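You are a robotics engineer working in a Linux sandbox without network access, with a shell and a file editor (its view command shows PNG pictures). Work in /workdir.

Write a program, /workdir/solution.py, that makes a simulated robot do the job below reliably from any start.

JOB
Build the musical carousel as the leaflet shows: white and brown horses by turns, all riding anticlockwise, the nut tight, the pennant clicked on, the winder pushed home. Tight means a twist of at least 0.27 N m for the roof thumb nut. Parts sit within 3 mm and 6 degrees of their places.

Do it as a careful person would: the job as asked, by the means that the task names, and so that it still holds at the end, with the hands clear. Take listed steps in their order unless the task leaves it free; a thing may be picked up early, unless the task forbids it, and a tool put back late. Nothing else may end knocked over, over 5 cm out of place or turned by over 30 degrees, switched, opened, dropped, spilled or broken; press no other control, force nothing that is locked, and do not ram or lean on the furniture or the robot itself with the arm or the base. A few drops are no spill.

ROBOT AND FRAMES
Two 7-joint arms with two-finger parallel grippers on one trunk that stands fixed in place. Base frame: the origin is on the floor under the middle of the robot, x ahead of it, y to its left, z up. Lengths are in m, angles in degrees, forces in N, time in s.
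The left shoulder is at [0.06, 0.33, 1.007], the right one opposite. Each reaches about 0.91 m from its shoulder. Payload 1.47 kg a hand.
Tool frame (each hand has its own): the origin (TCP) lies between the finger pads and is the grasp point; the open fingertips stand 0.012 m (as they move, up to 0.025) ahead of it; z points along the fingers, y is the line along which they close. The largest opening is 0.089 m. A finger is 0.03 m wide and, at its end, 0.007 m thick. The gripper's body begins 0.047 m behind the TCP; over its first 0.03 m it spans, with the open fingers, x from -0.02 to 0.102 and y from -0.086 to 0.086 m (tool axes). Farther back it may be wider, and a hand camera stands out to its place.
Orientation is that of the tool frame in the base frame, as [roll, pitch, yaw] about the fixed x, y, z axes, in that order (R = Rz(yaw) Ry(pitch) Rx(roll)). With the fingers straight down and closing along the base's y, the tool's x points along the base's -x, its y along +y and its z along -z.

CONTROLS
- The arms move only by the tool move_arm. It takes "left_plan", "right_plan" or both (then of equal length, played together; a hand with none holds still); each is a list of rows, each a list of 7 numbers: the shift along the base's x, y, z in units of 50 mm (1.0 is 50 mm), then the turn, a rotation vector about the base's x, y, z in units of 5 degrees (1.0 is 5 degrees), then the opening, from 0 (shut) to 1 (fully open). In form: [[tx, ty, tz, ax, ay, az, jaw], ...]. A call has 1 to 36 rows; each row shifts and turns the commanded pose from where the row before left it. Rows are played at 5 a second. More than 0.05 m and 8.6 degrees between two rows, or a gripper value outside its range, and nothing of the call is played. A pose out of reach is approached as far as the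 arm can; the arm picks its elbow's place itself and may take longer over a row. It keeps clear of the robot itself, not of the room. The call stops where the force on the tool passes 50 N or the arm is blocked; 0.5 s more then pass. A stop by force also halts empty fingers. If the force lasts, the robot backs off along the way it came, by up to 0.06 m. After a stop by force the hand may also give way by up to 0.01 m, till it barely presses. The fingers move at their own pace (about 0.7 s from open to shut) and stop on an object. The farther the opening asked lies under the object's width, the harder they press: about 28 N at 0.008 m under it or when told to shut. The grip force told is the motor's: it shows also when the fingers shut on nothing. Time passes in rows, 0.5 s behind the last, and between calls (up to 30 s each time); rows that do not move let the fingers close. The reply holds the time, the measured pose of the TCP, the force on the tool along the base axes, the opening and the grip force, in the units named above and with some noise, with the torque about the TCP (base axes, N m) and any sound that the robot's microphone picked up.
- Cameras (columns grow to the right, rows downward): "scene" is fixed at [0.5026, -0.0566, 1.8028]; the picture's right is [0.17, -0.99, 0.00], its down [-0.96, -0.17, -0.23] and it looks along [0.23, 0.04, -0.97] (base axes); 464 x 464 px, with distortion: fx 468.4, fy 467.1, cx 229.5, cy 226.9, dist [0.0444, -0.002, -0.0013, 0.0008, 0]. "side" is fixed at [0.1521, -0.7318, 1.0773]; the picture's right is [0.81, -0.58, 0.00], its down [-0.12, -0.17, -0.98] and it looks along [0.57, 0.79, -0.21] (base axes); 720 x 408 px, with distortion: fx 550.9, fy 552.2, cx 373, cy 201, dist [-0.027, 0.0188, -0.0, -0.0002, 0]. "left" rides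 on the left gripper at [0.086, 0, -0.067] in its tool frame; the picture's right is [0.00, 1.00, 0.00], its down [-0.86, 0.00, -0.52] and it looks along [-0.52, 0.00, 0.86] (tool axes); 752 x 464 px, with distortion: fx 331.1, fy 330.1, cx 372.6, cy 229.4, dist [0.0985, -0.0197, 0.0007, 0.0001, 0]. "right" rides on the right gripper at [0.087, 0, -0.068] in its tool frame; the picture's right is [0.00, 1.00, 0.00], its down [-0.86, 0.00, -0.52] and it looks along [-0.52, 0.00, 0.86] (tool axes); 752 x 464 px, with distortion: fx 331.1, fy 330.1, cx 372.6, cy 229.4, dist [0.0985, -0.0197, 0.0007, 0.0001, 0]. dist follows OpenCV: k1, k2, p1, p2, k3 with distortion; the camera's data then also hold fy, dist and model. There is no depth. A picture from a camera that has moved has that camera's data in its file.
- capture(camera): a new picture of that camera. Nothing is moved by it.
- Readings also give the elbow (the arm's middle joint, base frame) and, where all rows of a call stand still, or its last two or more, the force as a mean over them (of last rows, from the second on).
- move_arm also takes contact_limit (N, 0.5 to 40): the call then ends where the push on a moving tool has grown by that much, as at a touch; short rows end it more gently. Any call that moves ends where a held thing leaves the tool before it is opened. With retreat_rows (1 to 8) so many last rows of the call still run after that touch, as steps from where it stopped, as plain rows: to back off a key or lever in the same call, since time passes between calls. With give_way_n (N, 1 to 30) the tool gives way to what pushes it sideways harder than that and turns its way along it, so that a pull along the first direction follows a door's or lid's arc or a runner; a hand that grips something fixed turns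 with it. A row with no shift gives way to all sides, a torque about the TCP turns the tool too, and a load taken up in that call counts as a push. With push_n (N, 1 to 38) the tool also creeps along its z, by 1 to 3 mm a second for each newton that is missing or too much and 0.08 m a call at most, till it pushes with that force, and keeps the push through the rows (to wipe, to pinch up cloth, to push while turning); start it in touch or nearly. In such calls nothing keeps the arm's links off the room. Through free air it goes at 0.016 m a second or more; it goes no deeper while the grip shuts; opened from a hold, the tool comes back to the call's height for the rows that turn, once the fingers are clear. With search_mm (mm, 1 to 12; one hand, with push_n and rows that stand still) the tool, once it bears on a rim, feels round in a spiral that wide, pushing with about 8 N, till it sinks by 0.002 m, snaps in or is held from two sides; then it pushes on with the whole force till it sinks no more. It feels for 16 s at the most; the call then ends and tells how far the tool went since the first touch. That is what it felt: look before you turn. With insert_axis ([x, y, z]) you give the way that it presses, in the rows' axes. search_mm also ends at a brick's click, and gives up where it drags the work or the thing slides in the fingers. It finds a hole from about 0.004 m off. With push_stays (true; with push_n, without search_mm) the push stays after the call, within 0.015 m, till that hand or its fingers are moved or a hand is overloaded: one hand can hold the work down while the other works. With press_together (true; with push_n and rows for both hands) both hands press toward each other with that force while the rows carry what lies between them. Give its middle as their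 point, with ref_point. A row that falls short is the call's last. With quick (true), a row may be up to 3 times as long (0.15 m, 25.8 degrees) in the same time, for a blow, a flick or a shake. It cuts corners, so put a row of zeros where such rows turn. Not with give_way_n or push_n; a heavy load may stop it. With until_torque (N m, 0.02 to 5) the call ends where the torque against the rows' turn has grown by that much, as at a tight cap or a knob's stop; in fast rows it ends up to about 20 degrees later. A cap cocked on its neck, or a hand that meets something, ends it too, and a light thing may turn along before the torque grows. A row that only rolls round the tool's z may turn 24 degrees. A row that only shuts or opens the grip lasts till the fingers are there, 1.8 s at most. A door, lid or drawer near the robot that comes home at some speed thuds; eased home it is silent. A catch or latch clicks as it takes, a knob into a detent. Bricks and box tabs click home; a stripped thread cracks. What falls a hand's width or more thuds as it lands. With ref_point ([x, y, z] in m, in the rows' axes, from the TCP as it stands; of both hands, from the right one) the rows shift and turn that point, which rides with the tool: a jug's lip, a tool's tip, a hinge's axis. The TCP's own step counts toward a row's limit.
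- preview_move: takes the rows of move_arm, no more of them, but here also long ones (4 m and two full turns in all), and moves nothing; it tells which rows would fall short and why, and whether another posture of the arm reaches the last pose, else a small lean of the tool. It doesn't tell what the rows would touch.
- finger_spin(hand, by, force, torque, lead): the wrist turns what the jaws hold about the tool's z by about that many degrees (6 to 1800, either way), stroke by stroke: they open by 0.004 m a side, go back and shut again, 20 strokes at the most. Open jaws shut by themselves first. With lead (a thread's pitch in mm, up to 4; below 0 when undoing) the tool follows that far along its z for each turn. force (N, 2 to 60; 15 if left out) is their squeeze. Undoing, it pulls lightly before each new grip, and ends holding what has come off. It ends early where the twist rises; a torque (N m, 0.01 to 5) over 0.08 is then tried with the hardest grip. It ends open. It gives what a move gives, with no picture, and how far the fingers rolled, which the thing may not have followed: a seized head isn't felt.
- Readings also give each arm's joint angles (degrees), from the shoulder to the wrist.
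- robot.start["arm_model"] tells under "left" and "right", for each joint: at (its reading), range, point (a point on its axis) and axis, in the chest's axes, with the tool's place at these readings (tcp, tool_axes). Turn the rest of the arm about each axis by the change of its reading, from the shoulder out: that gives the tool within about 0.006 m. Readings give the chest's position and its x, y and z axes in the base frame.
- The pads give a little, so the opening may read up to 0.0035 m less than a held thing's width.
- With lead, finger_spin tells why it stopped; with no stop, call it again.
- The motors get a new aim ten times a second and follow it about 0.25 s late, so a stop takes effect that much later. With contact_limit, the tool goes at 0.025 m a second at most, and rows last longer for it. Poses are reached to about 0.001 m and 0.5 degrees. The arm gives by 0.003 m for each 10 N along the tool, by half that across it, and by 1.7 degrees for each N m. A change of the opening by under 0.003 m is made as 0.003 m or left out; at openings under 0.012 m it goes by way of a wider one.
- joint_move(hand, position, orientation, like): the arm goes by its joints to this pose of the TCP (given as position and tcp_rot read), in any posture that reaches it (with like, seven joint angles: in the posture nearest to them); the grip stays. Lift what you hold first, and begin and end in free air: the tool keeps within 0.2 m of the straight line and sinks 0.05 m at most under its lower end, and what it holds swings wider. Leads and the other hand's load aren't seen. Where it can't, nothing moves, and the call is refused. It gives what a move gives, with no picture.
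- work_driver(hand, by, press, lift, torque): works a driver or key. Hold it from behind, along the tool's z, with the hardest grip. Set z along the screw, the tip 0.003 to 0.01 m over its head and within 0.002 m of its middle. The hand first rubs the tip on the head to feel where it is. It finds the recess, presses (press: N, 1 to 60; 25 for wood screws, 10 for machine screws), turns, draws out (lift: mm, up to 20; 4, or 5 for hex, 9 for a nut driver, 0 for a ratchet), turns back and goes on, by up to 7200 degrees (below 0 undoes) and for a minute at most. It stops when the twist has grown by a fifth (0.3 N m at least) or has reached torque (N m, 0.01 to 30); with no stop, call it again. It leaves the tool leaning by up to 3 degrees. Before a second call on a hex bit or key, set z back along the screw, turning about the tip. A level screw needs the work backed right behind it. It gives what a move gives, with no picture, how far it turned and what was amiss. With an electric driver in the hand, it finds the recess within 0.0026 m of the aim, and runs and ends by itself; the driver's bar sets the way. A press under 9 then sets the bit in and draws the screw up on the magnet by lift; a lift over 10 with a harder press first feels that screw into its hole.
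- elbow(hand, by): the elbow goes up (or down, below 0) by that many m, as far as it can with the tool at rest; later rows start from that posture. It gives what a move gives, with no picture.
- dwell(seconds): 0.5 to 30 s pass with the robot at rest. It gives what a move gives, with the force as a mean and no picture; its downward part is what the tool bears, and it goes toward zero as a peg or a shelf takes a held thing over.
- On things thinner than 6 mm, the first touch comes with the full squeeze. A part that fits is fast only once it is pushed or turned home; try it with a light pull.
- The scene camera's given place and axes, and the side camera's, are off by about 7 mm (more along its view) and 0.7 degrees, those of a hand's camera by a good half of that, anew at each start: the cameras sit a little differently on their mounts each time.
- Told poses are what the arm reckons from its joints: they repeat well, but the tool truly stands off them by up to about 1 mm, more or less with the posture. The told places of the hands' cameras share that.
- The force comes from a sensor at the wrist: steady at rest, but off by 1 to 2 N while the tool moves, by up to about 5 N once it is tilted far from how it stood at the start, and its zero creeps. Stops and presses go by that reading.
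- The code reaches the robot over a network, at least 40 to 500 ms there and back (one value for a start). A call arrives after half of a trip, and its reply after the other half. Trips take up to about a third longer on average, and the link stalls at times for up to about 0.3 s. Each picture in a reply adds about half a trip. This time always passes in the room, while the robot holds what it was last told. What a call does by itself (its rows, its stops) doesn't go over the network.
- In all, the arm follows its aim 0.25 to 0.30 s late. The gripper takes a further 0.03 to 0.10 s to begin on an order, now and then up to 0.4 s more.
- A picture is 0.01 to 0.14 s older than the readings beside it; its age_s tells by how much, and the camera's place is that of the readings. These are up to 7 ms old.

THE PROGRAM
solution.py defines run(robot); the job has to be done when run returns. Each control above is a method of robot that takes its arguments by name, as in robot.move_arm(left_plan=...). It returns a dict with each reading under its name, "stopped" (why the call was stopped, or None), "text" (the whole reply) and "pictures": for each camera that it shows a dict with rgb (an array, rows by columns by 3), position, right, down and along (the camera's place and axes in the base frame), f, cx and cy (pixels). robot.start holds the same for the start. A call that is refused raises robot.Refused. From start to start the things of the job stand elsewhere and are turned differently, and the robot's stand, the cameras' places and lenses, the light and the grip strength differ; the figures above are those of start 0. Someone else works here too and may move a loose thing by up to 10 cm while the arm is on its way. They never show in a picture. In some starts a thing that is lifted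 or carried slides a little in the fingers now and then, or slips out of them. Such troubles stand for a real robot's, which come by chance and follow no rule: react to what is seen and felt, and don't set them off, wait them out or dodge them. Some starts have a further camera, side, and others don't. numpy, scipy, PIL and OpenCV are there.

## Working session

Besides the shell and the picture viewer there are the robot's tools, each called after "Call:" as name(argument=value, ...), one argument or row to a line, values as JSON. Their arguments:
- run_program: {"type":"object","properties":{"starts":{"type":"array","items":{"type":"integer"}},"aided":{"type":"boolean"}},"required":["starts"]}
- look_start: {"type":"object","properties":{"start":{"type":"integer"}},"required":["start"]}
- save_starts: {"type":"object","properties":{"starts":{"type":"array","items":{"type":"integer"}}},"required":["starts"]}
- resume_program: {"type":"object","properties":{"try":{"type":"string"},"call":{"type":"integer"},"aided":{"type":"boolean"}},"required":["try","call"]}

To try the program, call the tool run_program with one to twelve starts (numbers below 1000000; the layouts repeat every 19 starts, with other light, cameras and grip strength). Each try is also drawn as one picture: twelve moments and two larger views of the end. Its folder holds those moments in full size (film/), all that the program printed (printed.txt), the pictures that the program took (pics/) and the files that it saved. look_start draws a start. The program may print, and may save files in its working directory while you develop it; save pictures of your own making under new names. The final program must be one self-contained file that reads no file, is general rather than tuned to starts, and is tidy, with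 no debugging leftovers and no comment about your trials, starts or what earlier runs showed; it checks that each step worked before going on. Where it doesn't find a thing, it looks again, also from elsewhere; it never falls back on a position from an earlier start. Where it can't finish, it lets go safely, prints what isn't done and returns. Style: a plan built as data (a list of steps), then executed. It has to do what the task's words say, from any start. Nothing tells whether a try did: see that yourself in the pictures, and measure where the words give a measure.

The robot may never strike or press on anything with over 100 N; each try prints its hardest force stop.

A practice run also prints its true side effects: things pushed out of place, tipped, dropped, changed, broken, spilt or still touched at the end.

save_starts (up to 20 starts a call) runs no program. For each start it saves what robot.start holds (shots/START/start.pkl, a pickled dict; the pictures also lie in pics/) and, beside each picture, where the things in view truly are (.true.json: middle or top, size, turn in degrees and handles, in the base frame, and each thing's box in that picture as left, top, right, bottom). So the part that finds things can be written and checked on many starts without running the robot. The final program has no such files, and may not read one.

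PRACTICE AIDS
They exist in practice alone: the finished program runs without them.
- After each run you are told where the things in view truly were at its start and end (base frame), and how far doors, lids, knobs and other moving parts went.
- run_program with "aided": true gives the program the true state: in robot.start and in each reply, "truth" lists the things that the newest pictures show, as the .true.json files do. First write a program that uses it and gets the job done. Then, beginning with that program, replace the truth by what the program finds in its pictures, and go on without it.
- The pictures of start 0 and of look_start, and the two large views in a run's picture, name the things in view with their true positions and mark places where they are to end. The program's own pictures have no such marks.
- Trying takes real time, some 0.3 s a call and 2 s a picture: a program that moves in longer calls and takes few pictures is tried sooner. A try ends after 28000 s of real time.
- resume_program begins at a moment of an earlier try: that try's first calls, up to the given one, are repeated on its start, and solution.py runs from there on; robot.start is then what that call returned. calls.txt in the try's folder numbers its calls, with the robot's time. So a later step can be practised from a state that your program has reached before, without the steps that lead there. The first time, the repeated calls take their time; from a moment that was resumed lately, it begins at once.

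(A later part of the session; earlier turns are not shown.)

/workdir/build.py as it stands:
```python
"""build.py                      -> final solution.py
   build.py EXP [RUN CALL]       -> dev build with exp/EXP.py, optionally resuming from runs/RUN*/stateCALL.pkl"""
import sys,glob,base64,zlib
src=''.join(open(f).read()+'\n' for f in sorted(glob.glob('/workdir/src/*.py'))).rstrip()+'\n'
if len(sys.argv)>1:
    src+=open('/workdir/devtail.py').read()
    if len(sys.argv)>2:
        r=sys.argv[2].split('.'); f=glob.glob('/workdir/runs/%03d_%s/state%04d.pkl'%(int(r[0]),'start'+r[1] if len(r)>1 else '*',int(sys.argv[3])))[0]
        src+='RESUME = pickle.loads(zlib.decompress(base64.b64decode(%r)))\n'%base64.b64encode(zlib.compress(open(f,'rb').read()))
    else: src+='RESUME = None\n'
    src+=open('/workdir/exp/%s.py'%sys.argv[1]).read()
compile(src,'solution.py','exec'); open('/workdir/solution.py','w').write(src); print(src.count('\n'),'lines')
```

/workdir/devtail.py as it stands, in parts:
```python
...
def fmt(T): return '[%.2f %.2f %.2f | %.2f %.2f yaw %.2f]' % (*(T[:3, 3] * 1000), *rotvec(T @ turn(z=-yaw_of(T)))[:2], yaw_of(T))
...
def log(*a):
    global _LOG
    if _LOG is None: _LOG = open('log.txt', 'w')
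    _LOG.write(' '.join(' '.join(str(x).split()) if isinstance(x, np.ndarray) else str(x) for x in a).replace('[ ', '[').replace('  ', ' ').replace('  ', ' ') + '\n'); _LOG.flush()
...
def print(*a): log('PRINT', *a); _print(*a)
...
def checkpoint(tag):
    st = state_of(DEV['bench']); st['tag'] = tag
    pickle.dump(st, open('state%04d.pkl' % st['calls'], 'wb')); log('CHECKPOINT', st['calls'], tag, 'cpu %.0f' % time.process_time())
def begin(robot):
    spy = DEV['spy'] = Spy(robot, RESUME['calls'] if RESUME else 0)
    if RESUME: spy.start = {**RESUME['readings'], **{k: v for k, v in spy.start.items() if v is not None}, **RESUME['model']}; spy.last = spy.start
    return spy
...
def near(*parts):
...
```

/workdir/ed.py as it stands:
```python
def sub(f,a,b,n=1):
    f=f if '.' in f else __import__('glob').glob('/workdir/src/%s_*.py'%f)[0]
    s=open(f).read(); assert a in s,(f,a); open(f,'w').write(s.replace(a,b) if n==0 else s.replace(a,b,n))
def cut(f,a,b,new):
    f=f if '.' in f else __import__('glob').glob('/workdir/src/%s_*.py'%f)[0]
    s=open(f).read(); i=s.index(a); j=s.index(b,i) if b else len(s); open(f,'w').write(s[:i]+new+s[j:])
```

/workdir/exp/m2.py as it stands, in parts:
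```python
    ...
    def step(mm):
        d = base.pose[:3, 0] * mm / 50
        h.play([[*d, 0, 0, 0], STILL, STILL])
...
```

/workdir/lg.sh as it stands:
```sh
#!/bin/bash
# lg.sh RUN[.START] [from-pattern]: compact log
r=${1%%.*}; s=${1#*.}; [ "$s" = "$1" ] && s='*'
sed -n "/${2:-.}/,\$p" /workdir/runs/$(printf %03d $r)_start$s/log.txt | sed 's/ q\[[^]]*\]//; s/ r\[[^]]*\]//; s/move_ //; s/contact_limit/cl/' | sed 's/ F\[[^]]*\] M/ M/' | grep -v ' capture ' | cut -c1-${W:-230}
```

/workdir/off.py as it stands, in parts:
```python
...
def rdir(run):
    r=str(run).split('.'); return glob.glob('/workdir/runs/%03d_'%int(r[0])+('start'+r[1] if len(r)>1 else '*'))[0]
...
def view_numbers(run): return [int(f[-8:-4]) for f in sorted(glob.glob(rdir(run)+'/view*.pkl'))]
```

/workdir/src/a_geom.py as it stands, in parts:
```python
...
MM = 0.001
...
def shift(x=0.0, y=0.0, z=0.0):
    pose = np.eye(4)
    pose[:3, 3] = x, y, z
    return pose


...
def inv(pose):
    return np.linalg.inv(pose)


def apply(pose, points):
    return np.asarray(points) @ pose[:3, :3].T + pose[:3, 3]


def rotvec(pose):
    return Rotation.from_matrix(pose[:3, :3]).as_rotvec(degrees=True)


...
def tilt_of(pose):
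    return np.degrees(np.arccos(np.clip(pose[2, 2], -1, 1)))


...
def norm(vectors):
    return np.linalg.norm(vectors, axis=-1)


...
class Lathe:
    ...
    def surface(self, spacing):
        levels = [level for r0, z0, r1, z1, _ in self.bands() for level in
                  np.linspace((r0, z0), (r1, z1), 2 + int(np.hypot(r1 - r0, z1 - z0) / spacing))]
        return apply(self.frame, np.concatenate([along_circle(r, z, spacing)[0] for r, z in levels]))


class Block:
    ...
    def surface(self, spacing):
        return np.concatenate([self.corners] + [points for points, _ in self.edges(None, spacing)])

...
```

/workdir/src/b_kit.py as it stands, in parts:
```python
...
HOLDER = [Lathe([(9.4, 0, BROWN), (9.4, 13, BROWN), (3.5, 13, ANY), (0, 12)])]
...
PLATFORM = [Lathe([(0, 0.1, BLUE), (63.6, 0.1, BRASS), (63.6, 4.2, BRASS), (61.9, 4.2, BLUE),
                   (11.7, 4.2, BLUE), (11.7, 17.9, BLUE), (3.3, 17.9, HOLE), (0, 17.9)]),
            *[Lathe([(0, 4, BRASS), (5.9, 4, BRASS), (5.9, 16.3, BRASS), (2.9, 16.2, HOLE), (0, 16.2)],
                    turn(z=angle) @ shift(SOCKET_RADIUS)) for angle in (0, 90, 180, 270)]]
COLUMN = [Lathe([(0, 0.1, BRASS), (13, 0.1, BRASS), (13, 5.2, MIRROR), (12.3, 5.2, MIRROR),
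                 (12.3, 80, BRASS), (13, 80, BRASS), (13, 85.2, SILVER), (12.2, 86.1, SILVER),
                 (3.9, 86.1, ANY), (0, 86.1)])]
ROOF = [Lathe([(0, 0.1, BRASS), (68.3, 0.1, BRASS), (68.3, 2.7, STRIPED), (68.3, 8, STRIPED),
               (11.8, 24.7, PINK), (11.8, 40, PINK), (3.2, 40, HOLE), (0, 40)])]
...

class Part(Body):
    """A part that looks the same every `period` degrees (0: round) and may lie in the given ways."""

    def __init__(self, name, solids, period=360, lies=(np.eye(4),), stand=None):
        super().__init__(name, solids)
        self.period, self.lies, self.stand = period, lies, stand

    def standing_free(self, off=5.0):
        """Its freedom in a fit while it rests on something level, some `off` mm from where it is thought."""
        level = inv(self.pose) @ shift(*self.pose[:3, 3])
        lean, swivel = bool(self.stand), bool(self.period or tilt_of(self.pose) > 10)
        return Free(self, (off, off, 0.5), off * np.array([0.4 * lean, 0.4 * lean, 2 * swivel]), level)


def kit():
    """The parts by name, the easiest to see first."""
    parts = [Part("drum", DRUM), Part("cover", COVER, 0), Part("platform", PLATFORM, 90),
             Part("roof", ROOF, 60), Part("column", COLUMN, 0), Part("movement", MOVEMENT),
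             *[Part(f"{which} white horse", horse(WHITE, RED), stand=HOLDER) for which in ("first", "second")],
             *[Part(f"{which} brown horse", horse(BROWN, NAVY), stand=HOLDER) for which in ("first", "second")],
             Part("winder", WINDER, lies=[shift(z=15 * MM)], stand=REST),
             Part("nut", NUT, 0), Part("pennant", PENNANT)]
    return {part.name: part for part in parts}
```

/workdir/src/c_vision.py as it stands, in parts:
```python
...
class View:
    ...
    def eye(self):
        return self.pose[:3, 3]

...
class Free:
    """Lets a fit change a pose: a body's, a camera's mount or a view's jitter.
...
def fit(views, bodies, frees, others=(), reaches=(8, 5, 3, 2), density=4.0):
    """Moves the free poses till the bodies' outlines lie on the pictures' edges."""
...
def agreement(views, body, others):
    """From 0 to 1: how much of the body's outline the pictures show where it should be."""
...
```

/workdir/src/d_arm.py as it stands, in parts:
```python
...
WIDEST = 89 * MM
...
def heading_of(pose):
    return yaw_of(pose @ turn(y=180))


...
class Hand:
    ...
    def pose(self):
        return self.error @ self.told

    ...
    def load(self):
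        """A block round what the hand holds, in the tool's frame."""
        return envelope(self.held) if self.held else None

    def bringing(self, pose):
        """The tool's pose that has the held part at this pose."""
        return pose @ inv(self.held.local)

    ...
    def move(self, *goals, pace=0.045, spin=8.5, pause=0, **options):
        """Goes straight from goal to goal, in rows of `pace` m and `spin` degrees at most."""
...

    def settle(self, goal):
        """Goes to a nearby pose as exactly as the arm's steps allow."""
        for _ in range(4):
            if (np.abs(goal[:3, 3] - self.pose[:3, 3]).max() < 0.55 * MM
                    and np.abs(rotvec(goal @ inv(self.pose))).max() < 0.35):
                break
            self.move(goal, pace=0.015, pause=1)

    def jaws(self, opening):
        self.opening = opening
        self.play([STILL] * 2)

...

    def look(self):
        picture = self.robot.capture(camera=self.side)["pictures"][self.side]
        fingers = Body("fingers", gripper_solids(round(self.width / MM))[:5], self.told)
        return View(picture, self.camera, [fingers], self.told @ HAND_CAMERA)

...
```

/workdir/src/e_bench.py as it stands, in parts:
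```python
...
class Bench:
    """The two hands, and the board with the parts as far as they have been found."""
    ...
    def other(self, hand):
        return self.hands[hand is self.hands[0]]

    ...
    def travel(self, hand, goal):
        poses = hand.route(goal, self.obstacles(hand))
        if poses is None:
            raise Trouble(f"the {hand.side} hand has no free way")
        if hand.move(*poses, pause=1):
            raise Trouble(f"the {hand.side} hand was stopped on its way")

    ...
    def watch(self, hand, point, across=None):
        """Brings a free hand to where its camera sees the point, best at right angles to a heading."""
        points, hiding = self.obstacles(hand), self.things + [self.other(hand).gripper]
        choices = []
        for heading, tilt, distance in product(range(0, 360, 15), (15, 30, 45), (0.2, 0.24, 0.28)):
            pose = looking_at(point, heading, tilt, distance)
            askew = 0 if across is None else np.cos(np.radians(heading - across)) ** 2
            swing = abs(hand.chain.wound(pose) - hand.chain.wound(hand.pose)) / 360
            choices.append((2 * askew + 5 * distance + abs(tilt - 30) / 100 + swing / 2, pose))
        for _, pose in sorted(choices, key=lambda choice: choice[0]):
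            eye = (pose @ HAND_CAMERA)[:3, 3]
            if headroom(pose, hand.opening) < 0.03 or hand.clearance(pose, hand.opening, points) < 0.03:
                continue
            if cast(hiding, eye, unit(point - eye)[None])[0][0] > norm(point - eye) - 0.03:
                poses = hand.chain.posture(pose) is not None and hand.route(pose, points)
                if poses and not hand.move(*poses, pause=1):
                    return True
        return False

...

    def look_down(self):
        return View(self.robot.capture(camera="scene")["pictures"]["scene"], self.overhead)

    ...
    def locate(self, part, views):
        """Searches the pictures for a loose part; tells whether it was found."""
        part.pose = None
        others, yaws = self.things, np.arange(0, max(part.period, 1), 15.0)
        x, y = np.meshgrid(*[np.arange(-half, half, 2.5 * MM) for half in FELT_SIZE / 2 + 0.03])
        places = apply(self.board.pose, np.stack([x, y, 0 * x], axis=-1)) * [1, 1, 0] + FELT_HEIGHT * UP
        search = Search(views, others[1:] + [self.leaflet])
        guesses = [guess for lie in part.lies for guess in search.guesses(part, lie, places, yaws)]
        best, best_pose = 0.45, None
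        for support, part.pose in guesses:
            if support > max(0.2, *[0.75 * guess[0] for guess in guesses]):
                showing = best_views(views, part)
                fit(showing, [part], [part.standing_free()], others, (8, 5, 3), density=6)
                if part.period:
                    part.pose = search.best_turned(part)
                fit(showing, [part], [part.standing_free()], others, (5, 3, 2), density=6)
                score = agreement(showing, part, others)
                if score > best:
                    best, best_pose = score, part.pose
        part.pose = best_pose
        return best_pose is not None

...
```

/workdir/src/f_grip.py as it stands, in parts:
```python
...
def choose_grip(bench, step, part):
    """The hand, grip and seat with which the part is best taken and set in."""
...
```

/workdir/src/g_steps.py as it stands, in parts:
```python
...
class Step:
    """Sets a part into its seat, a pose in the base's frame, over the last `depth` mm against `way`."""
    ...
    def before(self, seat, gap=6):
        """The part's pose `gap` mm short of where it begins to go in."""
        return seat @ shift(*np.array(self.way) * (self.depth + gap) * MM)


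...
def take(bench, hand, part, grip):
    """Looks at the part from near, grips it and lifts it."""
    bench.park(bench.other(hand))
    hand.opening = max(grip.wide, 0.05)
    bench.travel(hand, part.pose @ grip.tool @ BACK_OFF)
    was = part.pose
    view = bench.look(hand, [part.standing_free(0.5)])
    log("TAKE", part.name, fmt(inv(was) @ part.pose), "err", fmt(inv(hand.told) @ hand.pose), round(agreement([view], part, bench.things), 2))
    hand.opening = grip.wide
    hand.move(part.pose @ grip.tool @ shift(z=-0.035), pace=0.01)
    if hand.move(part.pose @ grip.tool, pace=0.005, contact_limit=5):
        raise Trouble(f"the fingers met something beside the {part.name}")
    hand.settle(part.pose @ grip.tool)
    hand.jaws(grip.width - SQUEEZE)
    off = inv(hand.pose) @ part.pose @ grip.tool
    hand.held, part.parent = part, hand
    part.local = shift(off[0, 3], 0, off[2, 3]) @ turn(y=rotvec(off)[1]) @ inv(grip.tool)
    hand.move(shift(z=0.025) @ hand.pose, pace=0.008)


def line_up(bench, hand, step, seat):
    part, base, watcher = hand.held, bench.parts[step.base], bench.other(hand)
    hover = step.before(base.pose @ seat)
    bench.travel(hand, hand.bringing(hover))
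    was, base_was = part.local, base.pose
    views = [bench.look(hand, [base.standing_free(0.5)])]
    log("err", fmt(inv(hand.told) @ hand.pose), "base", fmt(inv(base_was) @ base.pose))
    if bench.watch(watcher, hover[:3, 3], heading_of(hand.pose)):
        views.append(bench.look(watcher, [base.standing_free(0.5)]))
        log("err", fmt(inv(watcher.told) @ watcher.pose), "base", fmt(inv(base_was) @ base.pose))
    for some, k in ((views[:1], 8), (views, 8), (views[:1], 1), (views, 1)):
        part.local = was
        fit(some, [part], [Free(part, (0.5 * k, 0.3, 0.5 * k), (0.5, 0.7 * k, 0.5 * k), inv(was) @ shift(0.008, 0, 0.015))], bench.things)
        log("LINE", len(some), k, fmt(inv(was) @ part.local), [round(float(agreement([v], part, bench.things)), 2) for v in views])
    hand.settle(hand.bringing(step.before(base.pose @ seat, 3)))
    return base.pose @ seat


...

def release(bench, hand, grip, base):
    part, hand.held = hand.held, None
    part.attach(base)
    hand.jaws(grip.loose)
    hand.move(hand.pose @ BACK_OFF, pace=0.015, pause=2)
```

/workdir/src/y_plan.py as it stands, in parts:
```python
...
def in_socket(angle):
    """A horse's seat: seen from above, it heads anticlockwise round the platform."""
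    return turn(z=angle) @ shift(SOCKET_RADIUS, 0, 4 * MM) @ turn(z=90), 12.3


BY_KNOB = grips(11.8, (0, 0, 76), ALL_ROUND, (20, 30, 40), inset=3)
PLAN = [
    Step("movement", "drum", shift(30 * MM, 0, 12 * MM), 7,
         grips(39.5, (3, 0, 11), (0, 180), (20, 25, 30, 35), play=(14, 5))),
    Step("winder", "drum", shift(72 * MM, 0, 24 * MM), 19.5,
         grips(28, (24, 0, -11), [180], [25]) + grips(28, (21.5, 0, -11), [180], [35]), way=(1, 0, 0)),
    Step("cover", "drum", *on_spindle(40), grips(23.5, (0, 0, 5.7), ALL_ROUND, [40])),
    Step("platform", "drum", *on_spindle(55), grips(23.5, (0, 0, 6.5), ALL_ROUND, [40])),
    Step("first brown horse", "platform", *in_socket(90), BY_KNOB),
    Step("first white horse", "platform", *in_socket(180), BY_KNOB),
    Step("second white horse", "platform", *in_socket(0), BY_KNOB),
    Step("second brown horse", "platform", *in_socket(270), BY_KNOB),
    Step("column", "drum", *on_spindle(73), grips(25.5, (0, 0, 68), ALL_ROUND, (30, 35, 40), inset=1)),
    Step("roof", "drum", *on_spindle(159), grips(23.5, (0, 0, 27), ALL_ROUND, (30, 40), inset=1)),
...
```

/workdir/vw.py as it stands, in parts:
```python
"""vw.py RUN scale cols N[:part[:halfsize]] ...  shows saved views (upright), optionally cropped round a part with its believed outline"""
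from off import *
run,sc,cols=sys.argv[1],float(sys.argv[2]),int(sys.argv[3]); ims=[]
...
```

Call:
resume_program(
  try="015_start0",
  call=121,
  aided=true,
)

```text
start 0: the program ran to its end; ended at 389 s after 37 calls; force stops 0; side effects: mc horse2 is still touched; picture: runs/016_start0/film.png
truly, at the start (base frame, m): carousel drum middle [0.704, -0.012, 0.854], turned -91.0 degrees; music movement middle [0.582, 0.157, 0.762], turned -91.0 degrees; drum cover middle [0.779, 0.268, 0.756], turned -91.0 degrees; carousel platform middle [0.62, 0.274, 0.758], turned -91.0 degrees; white carousel horse middle [0.573, -0.146, 0.797], turned -91.0 degrees; brown carousel horse middle [0.572, -0.236, 0.797], turned -91.0 degrees; white carousel horse middle [0.57, -0.326, 0.797], turned -91.0 degrees; brown carousel horse middle [0.637, -0.192, 0.797], turned -91.0 degrees; mirror column middle [0.634, -0.295, 0.792], turned -91.0 degrees; carousel roof middle [0.759, -0.287, 0.769], turned -91.0 degrees; carousel winder middle [0.657, 0.155, 0.764], turned -91.0 degrees; roof thumb nut middle [0.576, 0.082, 0.761], turned -91.0 degrees; carousel pennant middle [0.573, -0.055, 0.768], turned -91.0 degrees; carousel project board middle [0.704, -0.011, 0.751], turned -91.0 degrees
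truly, at the end (base frame, m): carousel drum middle [0.7, -0.01, 0.854], turned -93.0 degrees; music movement middle [0.699, -0.039, 0.774], turned -93.0 degrees; drum cover middle [0.7, -0.009, 0.796], turned -92.0 degrees; carousel platform middle [0.7, -0.009, 0.814], turned -92.0 degrees; white carousel horse middle [0.574, -0.147, 0.797], turned -91.0 degrees; brown carousel horse middle [0.572, -0.237, 0.797], turned -91.0 degrees; white carousel horse middle [0.746, -0.012, 0.868], turned 85.0 degrees; brown carousel horse middle [0.703, -0.056, 0.856], turned -2.0 degrees; mirror column middle [0.634, -0.294, 0.792], turned -91.0 degrees; carousel roof middle [0.759, -0.287, 0.769], turned -91.0 degrees; carousel winder middle [0.697, -0.083, 0.773], turned -93.0 degrees; roof thumb nut middle [0.576, 0.082, 0.761], turned -91.0 degrees; carousel pennant middle [0.573, -0.055, 0.768], turned -91.0 degrees; carousel project board middle [0.704, -0.011, 0.751], turned -91.0 degrees; carousel leaflet middle [1.025, -0.029, 0.873], turned -96.0 degrees
```

```bash
cd /workdir && ./lg.sh 16 | sed 's/ T\[[^]]*\]//' | grep -v '^ #.* g0$'
```

```text
TAKE first brown horse [0.06 0.33 0.12 | -0.12 -0.01 yaw 0.70] err [0.91 -0.01 -0.20 | 0.02 -0.08 yaw 0.06] 0.72
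 #131 r n2 t328 p[639.2 -193.8 853.9] M[-0.59 -0.32 0.14] w11.7 g24
 #132 r n4 t330 p[639.6 -193.4 879.7] F[-0.4 -0.3 -0.3] w11.7 g25
CHECKPOINT 132 taken cpu 2
 #133 r n17 t334 p[695.6 -55.6 930.3] M[-0.06 -0.11 -0.33] w11.7 g25
err [-0.08 0.27 0.39 | 0.02 -0.02 yaw 0.05] base [-0.30 0.15 0.18 | 0.00 0.00 yaw 0.01]
err [0.20 -0.18 -0.02 | -0.08 -0.05 yaw 0.18] base [-0.05 0.16 0.01 | 0.00 0.00 yaw -0.01]
LINE 1 8 [-0.51 -0.53 -0.34 | -0.51 1.08 yaw 0.51] [0.72, 0.64]
LINE 2 8 [-1.70 -0.74 -0.50 | -0.57 1.48 yaw 0.47] [0.67, 0.84]
LINE 1 1 [0.13 -0.40 -0.07 | -0.24 -0.07 yaw 0.09] [0.7, 0.67]
LINE 2 1 [-1.31 -0.65 -0.33 | -0.41 0.89 yaw 0.06] [0.68, 0.84]
 #137 r n2 t340 p[695. -55.3 928.9] F[0. -0.1 -0.8] w11.7 g24
CHECKPOINT 137 lined cpu 4
 #138 r n12 {'cl': 2.5} t343 p[695.6 -55.2 911.5] M[-0.23 -0.45 1.99] w11.7 g24 STOP stopped in row 12 (right hand): touch
AT [0.58 0.28 -1.62 | 0.27 0.03 yaw 0.05]
CHECKPOINT 138 in cpu 4
TRUE first brown horse [0.7, -0.058, 0.854] off [2.57 -3.28 -1.65] yaw -3.0 believed -3.2 tilt 6 [0.805, 0.904]
CHECKPOINT 141 placed cpu 4
TAKE first white horse [0.08 0.33 0.27 | -0.09 0.01 yaw 0.17] err [-0.06 -0.14 -0.31 | -0.03 -0.04 yaw 0.04] 0.74
 #147 r n2 t361 p[573.1 -322.2 853. ] M[-0.57 -0.6 0.41] w12.1 g24
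 #148 r n4 t362 p[572.8 -322.2 878.5] F[-0.8 -0.3 -0.1] w12.1 g24
CHECKPOINT 148 taken cpu 5
 #149 r n36 t374 p[742.5 -58.4 976.7] F[0.1 0.2 -0.4] w12.1 g24
 #150 r n4 t375 p[744.2 -19.6 930.6] M[0.38 0.32 -0.78] w12.1 g25
err [-0.02 0.40 0.62 | 0.01 -0.02 yaw 0.04] base [0.11 -0.34 0.24 | 0.00 0.00 yaw 0.40]
err [-0.05 -0.19 0.54 | -0.01 -0.13 yaw 0.08] base [0.03 0.48 0.73 | 0.00 0.00 yaw -0.73]
LINE 1 8 [-7.13 -0.72 1.22 | -0.41 3.49 yaw 0.18] [0.68, 0.34]
LINE 2 8 [-1.56 -0.84 1.18 | -0.52 1.68 yaw 0.35] [0.65, 0.83]
LINE 1 1 [-0.09 -0.77 -0.06 | -0.42 0.04 yaw -0.09] [0.66, 0.67]
LINE 2 1 [-0.90 -0.78 0.44 | -0.42 0.52 yaw -0.03] [0.65, 0.77]
 #155 r n2 t387 p[745.2 -20.9 928.3] F[0.3 0.2 -0.5] w12.1 g24
CHECKPOINT 155 lined cpu 9
 #156 r n12 {'cl': 2.5} t389 p[745.6 -19.9 923.7] F[0.3 0.4 0.4] w12.1 g25 STOP stopped in row 5 (right hand): touch
AT [0.99 -0.94 10.92 | -0.25 0.07 yaw -0.11]
CHECKPOINT 156 in cpu 9
TRUTH carousel drum [0.7, -0.01, 0.854] yaw -93.0 tilt 0 z[0.749, 0.96]; white carousel horse [0.574, -0.147, 0.797] yaw -91.0 tilt 6 z[0.747, 0.847]; brown carousel horse [0.572, -0.237, 0.797] yaw -91.0 tilt 6 z[0.747, 0.847]; w
```

```bash
cd /workdir && python - <<'E'
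from off import *
for run,ns in (('6.0',None),(8,None),(15,None),(16,None)):
    for n in view_numbers(run):
        T=pickle.load(open(rdir(run)+'/view%04d.pkl'%n,'rb'))['truth']
        if n%3==0 or run==16: print(run,n,[(x['centre'],x['tilt']) for x in T if 'horse' in x['name'] or 'platform' in x['name'] and run==16])
E
python vw.py 16 2.5 3 136:+first_brown:100 141:+first_brown:100 154:+first_white:100  154:+first_brown:100 158:first_white:100 157:+first_white:100
```

```text
6.0 3 [([0.573, -0.146, 0.797], 3), ([0.572, -0.236, 0.797], 3), ([0.57, -0.326, 0.797], 3), ([0.637, -0.192, 0.797], 3)]
6.0 9 [([0.573, -0.146, 0.797], 3), ([0.572, -0.236, 0.797], 3), ([0.57, -0.326, 0.797], 3), ([0.637, -0.192, 0.797], 3)]
6.0 18 [([0.573, -0.146, 0.797], 3), ([0.572, -0.236, 0.797], 3), ([0.57, -0.326, 0.797], 3), ([0.637, -0.192, 0.797], 3)]
6.0 24 [([0.573, -0.146, 0.797], 3), ([0.572, -0.236, 0.797], 3), ([0.57, -0.326, 0.797], 3), ([0.637, -0.192, 0.797], 3)]
8 3 [([0.573, -0.146, 0.797], 3), ([0.572, -0.236, 0.797], 3), ([0.57, -0.326, 0.797], 3), ([0.637, -0.192, 0.797], 3)]
8 9 [([0.573, -0.146, 0.797], 3), ([0.572, -0.236, 0.797], 3), ([0.57, -0.326, 0.797], 3), ([0.637, -0.192, 0.797], 3)]
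8 18 [([0.573, -0.146, 0.797], 3), ([0.572, -0.236, 0.797], 3), ([0.57, -0.326, 0.797], 3), ([0.637, -0.192, 0.797], 3)]
8 24 [([0.573, -0.146, 0.797], 3), ([0.572, -0.236, 0.797], 3), ([0.57, -0.326, 0.797], 3), ([0.637, -0.192, 0.797], 3)]
8 27 [([0.573, -0.146, 0.797], 3), ([0.572, -0.236, 0.797], 3), ([0.57, -0.326, 0.797], 3), ([0.637, -0.192, 0.797], 3)]
8 36 [([0.573, -0.146, 0.797], 3), ([0.572, -0.236, 0.797], 3), ([0.57, -0.326, 0.797], 3), ([0.637, -0.192, 0.797], 3)]
15 72 [([0.574, -0.146, 0.797], 4), ([0.572, -0.236, 0.797], 4), ([0.57, -0.326, 0.797], 4), ([0.637, -0.192, 0.797], 4)]
15 75 [([0.574, -0.146, 0.797], 4), ([0.572, -0.236, 0.797], 4), ([0.57, -0.326, 0.797], 4), ([0.637, -0.192, 0.797], 4)]
15 99 [([0.574, -0.146, 0.797], 5), ([0.572, -0.236, 0.797], 5), ([0.57, -0.326, 0.797], 5), ([0.638, -0.192, 0.797], 5)]
15 108 [([0.574, -0.146, 0.797], 5), ([0.572, -0.236, 0.797], 5), ([0.57, -0.326, 0.797], 5), ([0.638, -0.193, 0.797], 5)]
15 111 [([0.574, -0.146, 0.797], 5), ([0.572, -0.236, 0.797], 5), ([0.57, -0.326, 0.797], 5), ([0.638, -0.193, 0.797], 5)]
16 124 [([0.7, -0.009, 0.813], 0), ([0.574, -0.146, 0.797], 5), ([0.572, -0.236, 0.797], 5), ([0.57, -0.326, 0.797], 5), ([0.638, -0.193, 0.797], 5)]
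16 134 [([0.7, -0.009, 0.813], 0), ([0.574, -0.146, 0.797], 5), ([0.572, -0.236, 0.797], 5), ([0.57, -0.326, 0.797], 5), ([0.698, -0.056, 0.873], 2)]
16 136 [([0.7, -0.009, 0.813], 0), ([0.574, -0.146, 0.797], 5), ([0.572, -0.236, 0.797], 5), ([0.57, -0.326, 0.797], 5), ([0.698, -0.056, 0.873], 2)]
16 141 [([0.7, -0.009, 0.814], 3), ([0.574, -0.147, 0.797], 5), ([0.572, -0.236, 0.797], 5), ([0.571, -0.327, 0.797], 5), ([0.7, -0.058, 0.854], 6)]
16 144 [([0.7, -0.009, 0.814], 3), ([0.574, -0.147, 0.797], 5), ([0.572, -0.236, 0.797], 5), ([0.571, -0.327, 0.797], 5), ([0.7, -0.058, 0.854], 6)]
16 151 [([0.7, -0.009, 0.814], 3), ([0.574, -0.147, 0.797], 6), ([0.572, -0.237, 0.797], 6), ([0.745, -0.012, 0.875], 2), ([0.7, -0.058, 0.854], 6)]
16 154 [([0.7, -0.009, 0.814], 3), ([0.574, -0.147, 0.797], 6), ([0.572, -0.237, 0.797], 6), ([0.745, -0.012, 0.875], 2), ([0.7, -0.058, 0.854], 6)]
16 157 [([0.7, -0.009, 0.814], 3), ([0.574, -0.147, 0.797], 6), ([0.572, -0.237, 0.797], 6), ([0.746, -0.012, 0.868], 2), ([0.703, -0.056, 0.856], 6)]
16 158 [([0.7, -0.009, 0.814], 3), ([0.574, -0.147, 0.797], 6), ([0.572, -0.237, 0.797], 6), ([0.746, -0.012, 0.868], 2), ([0.703, -0.056, 0.856], 6)]
```

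View /workdir/v/a.png

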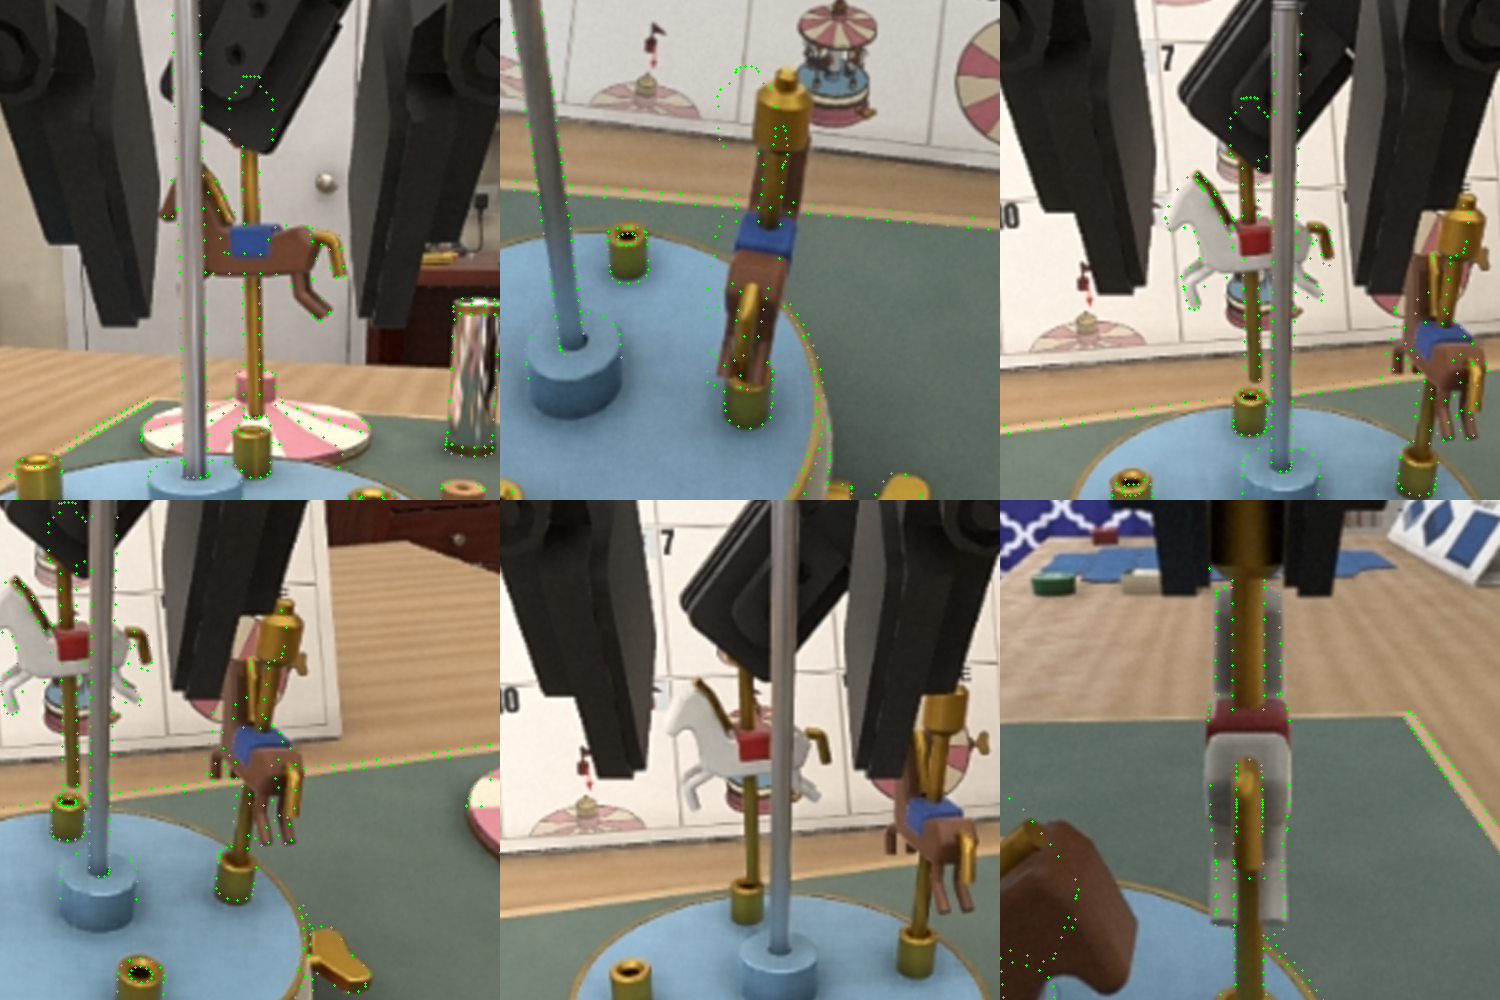

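```bash
cd /workdir; python - <<'E'
from ed import *
cut('b','\nclass Part','def kit','''class Part(Body):
    """A part that looks the same every `period` degrees (0: round) and may lie in the given ways.

    In its seat it may lean by `play` degrees.
    """

    def __init__(self, name, solids, period=360, play=0.5, lies=(np.eye(4),), stand=None):
        super().__init__(name, solids)
        self.period, self.play, self.lies, self.stand = period, play, lies, stand

    @property
    def middle(self):
        return apply(self.pose, self.surface.mean(axis=0))

    def free(self, off):
        """Its freedom in a fit, some `off` mm from where it is thought: seated, held or lying about."""
        if isinstance(self.parent, Body):
            return Free(self, (0.3, 0.3, 0.2), (self.play, self.play, 3 * bool(self.period)))
        if self.parent:
            pads = inv(self.local) @ shift(z=10 * MM)
            return Free(self, (off, 0.3, off), (1, 2 * off, 1), pads)
        level = inv(self.pose) @ shift(*self.pose[:3, 3])
        lean, swivel = 2 * bool(self.stand), bool(self.period or tilt_of(self.pose) > 10)
        return Free(self, (off, off, off / 10), (lean, lean, 2 * off * swivel), level)


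''')
sub('b','Part("platform", PLATFORM, 90)','Part("platform", PLATFORM, 90, 2)')
sub('b','Part("roof", ROOF, 60), Part("column", COLUMN, 0)','Part("roof", ROOF, 60, 1), Part("column", COLUMN, 0)')
sub('b','stand=HOLDER','play=3, stand=HOLDER',0)
sub('b','WINDER, lies','WINDER, play=2, lies')
sub('e','part.standing_free()','part.free(5)',0)
cut('e','    def look(self','    def look_down','''    def look(self, hand, *watched):
        """Takes a picture; learns from it where the hand truly is, and how the parts have shifted."""
        view = hand.look()
        view.fingers.append(self.other(hand).gripper)
        held = [each.held for each in self.hands if each.held]
        still = [thing for thing in self.things if thing not in held]
        frees = [thing.free(0.7 if thing in watched else 0.05) for thing in still if isinstance(thing, Part)]
        fit([view], still, [Free(view, 1, 0.1), *frees], held, (8, 5, 3, 2), density=6)
        hand.error = view.pose @ inv(view.told @ hand.camera.mount)
        view.fingers[0].pose = hand.pose
        return view

''')
sub('e','''        choices = []
        for heading, tilt, distance''','''        hand.opening, choices = WIDEST, []
        for heading, tilt, distance''')
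cut('d','    def settle','    def jaws','''    def settle(self, goal, point=(0, 0, 0)):
        """Goes to a nearby pose, with this point of the tool's frame as exactly as the arm's steps allow."""
        if np.abs(rotvec(goal @ inv(self.pose))).max() > 0.5:
            self.move(goal, pace=0.01, pause=1)
        for gain in (1, 0.8, 0.6, 0.6):
            off = apply(goal, point) - apply(self.pose, point)
            if norm(off) < 0.6 * MM:
                break
            self.move(shift(*gain * off) @ self.pose, pace=0.01, pause=1)

''')
sub('g','bench.look(hand, [part.standing_free(0.5)])','bench.look(hand, part)')
cut('g','def line_up','def release','''def sight(bench, hand, base):
    """Finds the held part and its base in the pictures of both hands."""
    part, drum = hand.held, bench.parts["drum"]
    was, base_was = part.local, base.pose
    views = [bench.look(each, drum) for each in (hand, bench.other(hand))]
    fit(views, [part, base], [part.free(2), base.free(0.3), Free(views[1], 0.3, 0)], bench.things, (10, 6, 3, 2))
    log("SIGHT", fmt(inv(was) @ part.local), "base", fmt(inv(base_was) @ base.pose), [round(float(agreement([v], p, bench.things)), 2) for p in (part, base) for v in views])


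def line_up(bench, hand, step, seat):
    part, base, watcher = hand.held, bench.parts[step.base], bench.other(hand)
    hover = step.before(base.pose @ seat)
    bench.travel(hand, hand.bringing(hover))
    bench.watch(watcher, hover[:3, 3], heading_of(hand.pose))


def slide_in(bench, hand, step, seat):
    part, base = hand.held, bench.parts[step.base]
    for _ in range(8):
        sight(bench, hand, base)
        goal = base.pose @ seat
        way = goal[:3, :3] @ step.way
        hand.settle(hand.bringing(step.before(goal, 2.5)), part.local[:3, 3])
        stop = hand.move(shift(*-way * 0.009) @ hand.pose, pace=0.0015, contact_limit=1.5, pause=1)
        log("PECK", fmt(inv(goal) @ part.pose), bool(stop))
        if not stop:
            break
        hand.move(shift(*way * 0.007) @ hand.pose, pause=3)
    for _ in range(20):
        left = (part.pose[:3, 3] - goal[:3, 3]) @ way
        stop = hand.move(shift(*-way * (left + 3 * MM if left < 0.015 else min(left - 0.008, 0.06))) @ hand.pose, pace=0.002 if left < 0.015 else 0.005, contact_limit=2.5, pause=2)
        log("AT", fmt(inv(goal) @ part.pose))
        if stop or left < 0:
            break


''')
cut('y','    Step("first brown','    Step("column"','''    Step("first brown horse", "platform", *in_socket(90), BY_KNOB),
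    Step("first white horse", "platform", *in_socket(180), BY_KNOB),
    Step("second white horse", "platform", *in_socket(0), BY_KNOB),
    Step("second brown horse", "platform", *in_socket(270), BY_KNOB),
''')
E
cat > exp/m3.py <<'E'
@guarded
def run(robot):
    b = Bench(begin(robot))
    b.parts['platform'].local = PLAN[3].seat
    for st in PLAN[4:10]:
        p = b.parts[st.part]; base = b.parts[st.base]; key = st.part.split()[-1]
        if p.parent: continue
        h, g, seat = choose_grip(b, st, p); local = inv(base.pose) @ seat
        take(b, h, p, g)
        line_up(b, h, st, local); checkpoint('lined')
        slide_in(b, h, st, local)
        if norm((inv(base.pose @ local) @ p.pose)[:3, 3]) > 0.006: b.look(h); b.look(b.other(h)); near(p); return
        release(b, h, g, base); p.local = local
        b.look(h); b.look(b.other(h)); near(p, base); checkpoint('placed')
E
python build.py m3 15 121
```

```text
1406 lines
```

Call:
resume_program(
  try="015_start0",
  call=121,
  aided=true,
)

```text
start 0: the program ran to its end; ended at 584 s after 123 calls; force stops 0; side effects: mc column is still touched; picture: runs/017_start0/film.png
truly, at the start (base frame, m): carousel drum middle [0.704, -0.012, 0.854], turned -91.0 degrees; music movement middle [0.582, 0.157, 0.762], turned -91.0 degrees; drum cover middle [0.779, 0.268, 0.756], turned -91.0 degrees; carousel platform middle [0.62, 0.274, 0.758], turned -91.0 degrees; white carousel horse middle [0.573, -0.146, 0.797], turned -91.0 degrees; brown carousel horse middle [0.572, -0.236, 0.797], turned -91.0 degrees; white carousel horse middle [0.57, -0.326, 0.797], turned -91.0 degrees; brown carousel horse middle [0.637, -0.192, 0.797], turned -91.0 degrees; mirror column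 middle [0.634, -0.295, 0.792], turned -91.0 degrees; carousel roof middle [0.759, -0.287, 0.769], turned -91.0 degrees; carousel winder middle [0.657, 0.155, 0.764], turned -91.0 degrees; roof thumb nut middle [0.576, 0.082, 0.761], turned -91.0 degrees; carousel pennant middle [0.573, -0.055, 0.768], turned -91.0 degrees; carousel project board middle [0.704, -0.011, 0.751], turned -91.0 degrees
truly, at the end (base frame, m): carousel drum middle [0.7, -0.01, 0.854], turned -93.0 degrees; drum cover middle [0.7, -0.009, 0.796], turned -92.0 degrees; carousel platform middle [0.7, -0.009, 0.813], turned -96.0 degrees; white carousel horse middle [0.698, -0.054, 0.856], turned -6.0 degrees; brown carousel horse middle [0.655, -0.004, 0.856], turned -92.0 degrees; white carousel horse middle [0.707, 0.036, 0.856], turned 175.0 degrees; brown carousel horse middle [0.747, -0.013, 0.856], turned 85.0 degrees; mirror column middle [0.7, -0.009, 0.897], turned -88.0 degrees; carousel roof middle [0.759, -0.287, 0.769], turned -91.0 degrees; carousel winder middle [0.697, -0.083, 0.773], turned -93.0 degrees; roof thumb nut middle [0.576, 0.082, 0.761], turned -91.0 degrees; carousel pennant middle [0.573, -0.055, 0.768], turned -91.0 degrees; carousel project board middle [0.704, -0.011, 0.751], turned -91.0 degrees; carousel leaflet middle [1.025, -0.029, 0.873], turned -96.0 degrees
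```

```bash
cd /workdir && ./lg.sh 17 | sed 's/ T\[[^]]*\]//' | grep -v '^ #.* g[0-9]*$'
```

```text
TAKE first brown horse [0.01 -0.07 -0.00 | -0.71 -0.02 yaw -0.12] err [0.86 0.25 0.24 | -0.05 -0.08 yaw 0.06] 0.76
CHECKPOINT 133 lined cpu 5
SIGHT [-0.48 0.43 -0.57 | 0.28 0.88 yaw 0.05] base [0.33 0.20 0.12 | 0.01 0.12 yaw 0.11] [0.76, 0.81, 0.82, 0.92]
PECK [0.13 0.66 5.99 | 0.39 0.13 yaw -0.25] False
 #138 r n7 {'cl': 2.5} t355 p[745.6 -20.8 911.5] M[0.78 0.01 0.83] w12.1 g24 STOP stopped in row 7 (right hand): touch
AT [-0.05 -0.09 -2.11 | 0.31 0.13 yaw -0.32]
TRUE first brown horse [0.749, -0.011, 0.854] off [-1.07 1. 0.98] yaw 87.0 believed 88.3 tilt 6 [0.805, 0.903]
TRUE platform [0.7, -0.009, 0.814] off [-0.41 0.36 1.03] yaw -94.0 believed -93.8 tilt 3 [0.801, 0.827]
CHECKPOINT 142 placed cpu 6
TAKE first white horse [0.16 -0.14 -0.00 | -0.08 2.09 yaw 0.05] err [1.03 -0.47 -0.22 | -0.06 -0.08 yaw 0.01] 0.74
CHECKPOINT 157 lined cpu 10
SIGHT [0.18 0.66 -0.36 | 0.30 -0.45 yaw -0.34] base [-0.07 0.02 0.14 | -0.20 0.31 yaw 0.34] [0.81, 0.8, 0.79, 0.88]
PECK [-0.17 0.04 5.64 | 0.14 -0.36 yaw -0.01] False
AT [0.12 -0.52 -1.57 | 0.17 -0.27 yaw -0.01]
AT [0.31 -0.61 -1.88 | 0.17 -0.27 yaw -0.01]
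TRUE first white horse [0.706, 0.039, 0.855] off [-0.71 0.08 0.74] yaw 176.0 believed 176.5 tilt 6 [0.805, 0.905]
TRUE platform [0.7, -0.009, 0.814] off [-0.3 0.19 0.91] yaw -94.0 believed -93.8 tilt 3 [0.8, 0.827]
CHECKPOINT 171 placed cpu 11
TAKE second white horse [-0.46 -0.00 -0.04 | 0.16 -0.58 yaw 0.17] err [0.05 0.23 0.21 | 0.05 -0.06 yaw 0.07] 0.78
CHECKPOINT 184 lined cpu 14
SIGHT [0.60 1.71 -0.71 | 1.83 -0.48 yaw 0.21] base [0.36 -0.09 -0.00 | -0.28 -0.44 yaw -0.03] [0.73, 0.74, 0.91, 0.88]
PECK [0.36 0.23 5.40 | -0.18 -0.14 yaw -0.04] False
AT [0.21 -0.04 -2.83 | -0.18 -0.14 yaw -0.04]
AT [0.22 -0.14 -2.83 | -0.18 -0.14 yaw -0.04]
TRUE second white horse [0.699, -0.053, 0.856] off [1.3 -0.31 0.44] yaw -4.0 believed -3.7 tilt 3 [0.807, 0.905]
TRUE platform [0.7, -0.009, 0.813] off [0.14 0.76 -0.04] yaw -94.0 believed -93.6 tilt 0 [0.804, 0.822]
CHECKPOINT 194 placed cpu 15
TAKE second brown horse [-0.24 0.07 -0.02 | 0.19 0.23 yaw 0.19] err [0.66 0.17 -0.21 | 0.03 -0.03 yaw 0.05] 0.84
  | left hand out of reach, approached as far as the arm can: row 27 (row 27: the arm would meet the other arm; short by 0.009 m and 3.0 degrees)
  | left hand out of reach, approached as far as the arm can: row 1 (row 1: the arm would meet the other arm; short by 0.02 m and 7.0 degrees)
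CHECKPOINT 206 lined cpu 41
SIGHT [1.94 1.12 -0.54 | 0.41 -0.89 yaw 0.23] base [-0.85 0.11 -0.08 | -0.02 -0.14 yaw 0.03] [0.77, 0.0, 0.88, 0.0]
 #211 r n8 {'cl': 1.5} t527 p[651.6 0.3 924.7] F[-0.6 -0.4 0.9] w12.1 g25 STOP stopped in row 5 (right hand): touch
PECK [-0.31 0.39 10.85 | -0.24 0.08 yaw -0.18] True
SIGHT [0.18 0.11 -0.11 | -0.07 0.05 yaw 0.03] base [-0.52 0.53 -0.03 | -0.08 0.01 yaw 0.41] [0.79, 0.0, 0.89, 0.0]
PECK [0.13 0.89 5.65 | 0.24 0.24 yaw -0.12] False
AT [-0.19 1.02 -2.25 | 0.24 0.24 yaw -0.12]
AT [-0.38 1.04 -2.65 | 0.30 0.29 yaw -0.06]
  | right hand out of reach, approached as far as the arm can: row 3 (row 3: the arm would meet the other arm; short by 0.007 m and 0.0 degrees)
TRUE second brown horse [0.656, -0.006, 0.856] off [0.25 -2.03 0.27] yaw -92.0 believed -92.1 tilt 1 [0.807, 0.905]
TRUE platform [0.7, -0.009, 0.813] off [-0.53 -0.64 0.1 ] yaw -96.0 believed -95.5 tilt 0 [0.804, 0.822]
CHECKPOINT 222 placed cpu 43
  | left hand out of reach, approached as far as the arm can: row 1 (row 1: the arm would meet the other arm; short by 0.021 m and 7.0 degrees)
TAKE column [-0.45 0.14 0.01 | 0.00 0.00 yaw 0.00] err [1.15 -0.25 0.03 | -0.02 -0.11 yaw -0.00] 0.82
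CHECKPOINT 232 lined cpu 48
SIGHT [0.25 0.49 0.23 | 0.44 -0.22 yaw -0.01] base [0.63 -0.09 -0.01 | 0.00 0.00 yaw -0.12] [0.79, 0.91, 0.71, 0.94]
PECK [0.17 0.42 131.13 | -0.29 -0.23 yaw 0.20] False
AT [0.05 -0.20 71.53 | -0.29 -0.23 yaw 0.20]
 #242 r n14 {'cl': 2.5} t583 p[699.5 -14.1 951.3] F[0. -1.2 -1. ] w25.4 g28 STOP stopped in row 10 (right hand): touch
AT [0.04 -0.61 32.63 | -0.29 -0.23 yaw 0.20]
TRUE column [0.7, -0.009, 0.897] off [0.03 -0.09 0.05] yaw -88.0 believed 0.1 tilt 1 [0.854, 0.94]
```

```bash
cd /workdir && grep -A14 'CHECKPOINT 232' runs/017_start0/log.txt | grep move | cut -c1-250; grep -B3 'CHECKPOINT 206' runs/017_start0/log.txt | cut -c1-200; python vw.py 17 1 2 208 234 243 244
```

```text
 #235 move_ r n2 t571 p[700. -14. 1059.6] r[-179.8 39.1 -99.8] F[0. 0.1 -0.8] T[0.01 -0.02 -0.01] w25.4 g27 q[34 38 -30 63 56 74 99]
 #236 move_ r n2 t572 p[699.1 -14. 1058.7] r[-179.8 39.1 -99.8] F[0. 0. -0.8] T[0.04 -0.02 -0.01] w25.4 g27 q[34 38 -30 64 56 74 99]
 #237 move_ r n2 t573 p[700. -12.6 1059.3] r[-179.8 39.1 -99.8] F[-0.1 -0.1 -0.7] T[0.03 -0.03 -0.02] w25.4 g27 q[34 38 -30 63 56 74 99]
 #238 move_ r n2 t574 p[699. -13.9 1059.4] r[-179.8 39.1 -99.8] F[-0.1 0. -0.7] T[0.02 -0.03 -0.02] w25.4 g28 q[34 38 -30 63 56 74 99]
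 #239 move_ r n2 t575 p[699.1 -14. 1059.2] r[-179.8 39.1 -99.8] F[-0.1 0. -0.7] T[0.02 -0.03 -0.02] w25.4 g28 q[34 38 -30 63 56 74 99]
 #240 move_ r n7 {'contact_limit': 1.5} t577 p[699.6 -13.1 1049.8] r[-179.8 39.1 -99.8] F[-0.2 0.1 -0.8] T[0.01 -0.03 -0.03] w25.4 g27 q[34 38 -29 65 57 72 98]
 #241 move_ r n15 {'contact_limit': 2.5} t581 p[699.5 -13.7 990.2] r[-179.8 39.1 -99.8] F[-0.1 -0.1 -0.7] M[-0.2 -0.25 -0.75] T[0.01 -0.02 -0.01] w25.4 g27 q[36 39 -30 72 60 67 92]
 #242 move_ r n14 {'contact_limit': 2.5} t583 p[699.5 -14.1 951.3] r[-179.8 39.1 -99.8] F[0. -1.2 -1. ] T[0.02 -0.02 -0.01] w25.4 g28 q[36 41 -29 75 62 64 88] STOP stopped in row 10 (right hand): touch
  | left hand out of reach, approached as far as the arm can: row 27 (row 27: the arm would meet the other arm; short by 0.009 m and 3.0 degrees)
 #206 move_ l n15 t523 p[466.9 135.9 1185.6] r[-179.7 16.9 -58.8] F[0.5 -0.2 0. ] T[0.04 0.09 0. ] w88.9 g0 q[34 15 -4 59 -8 120 -32]
  | left hand out of reach, approached as far as the arm can: row 1 (row 1: the arm would meet the other arm; short by 0.02 m and 7.0 degrees)
CHECKPOINT 206 lined cpu 41
```

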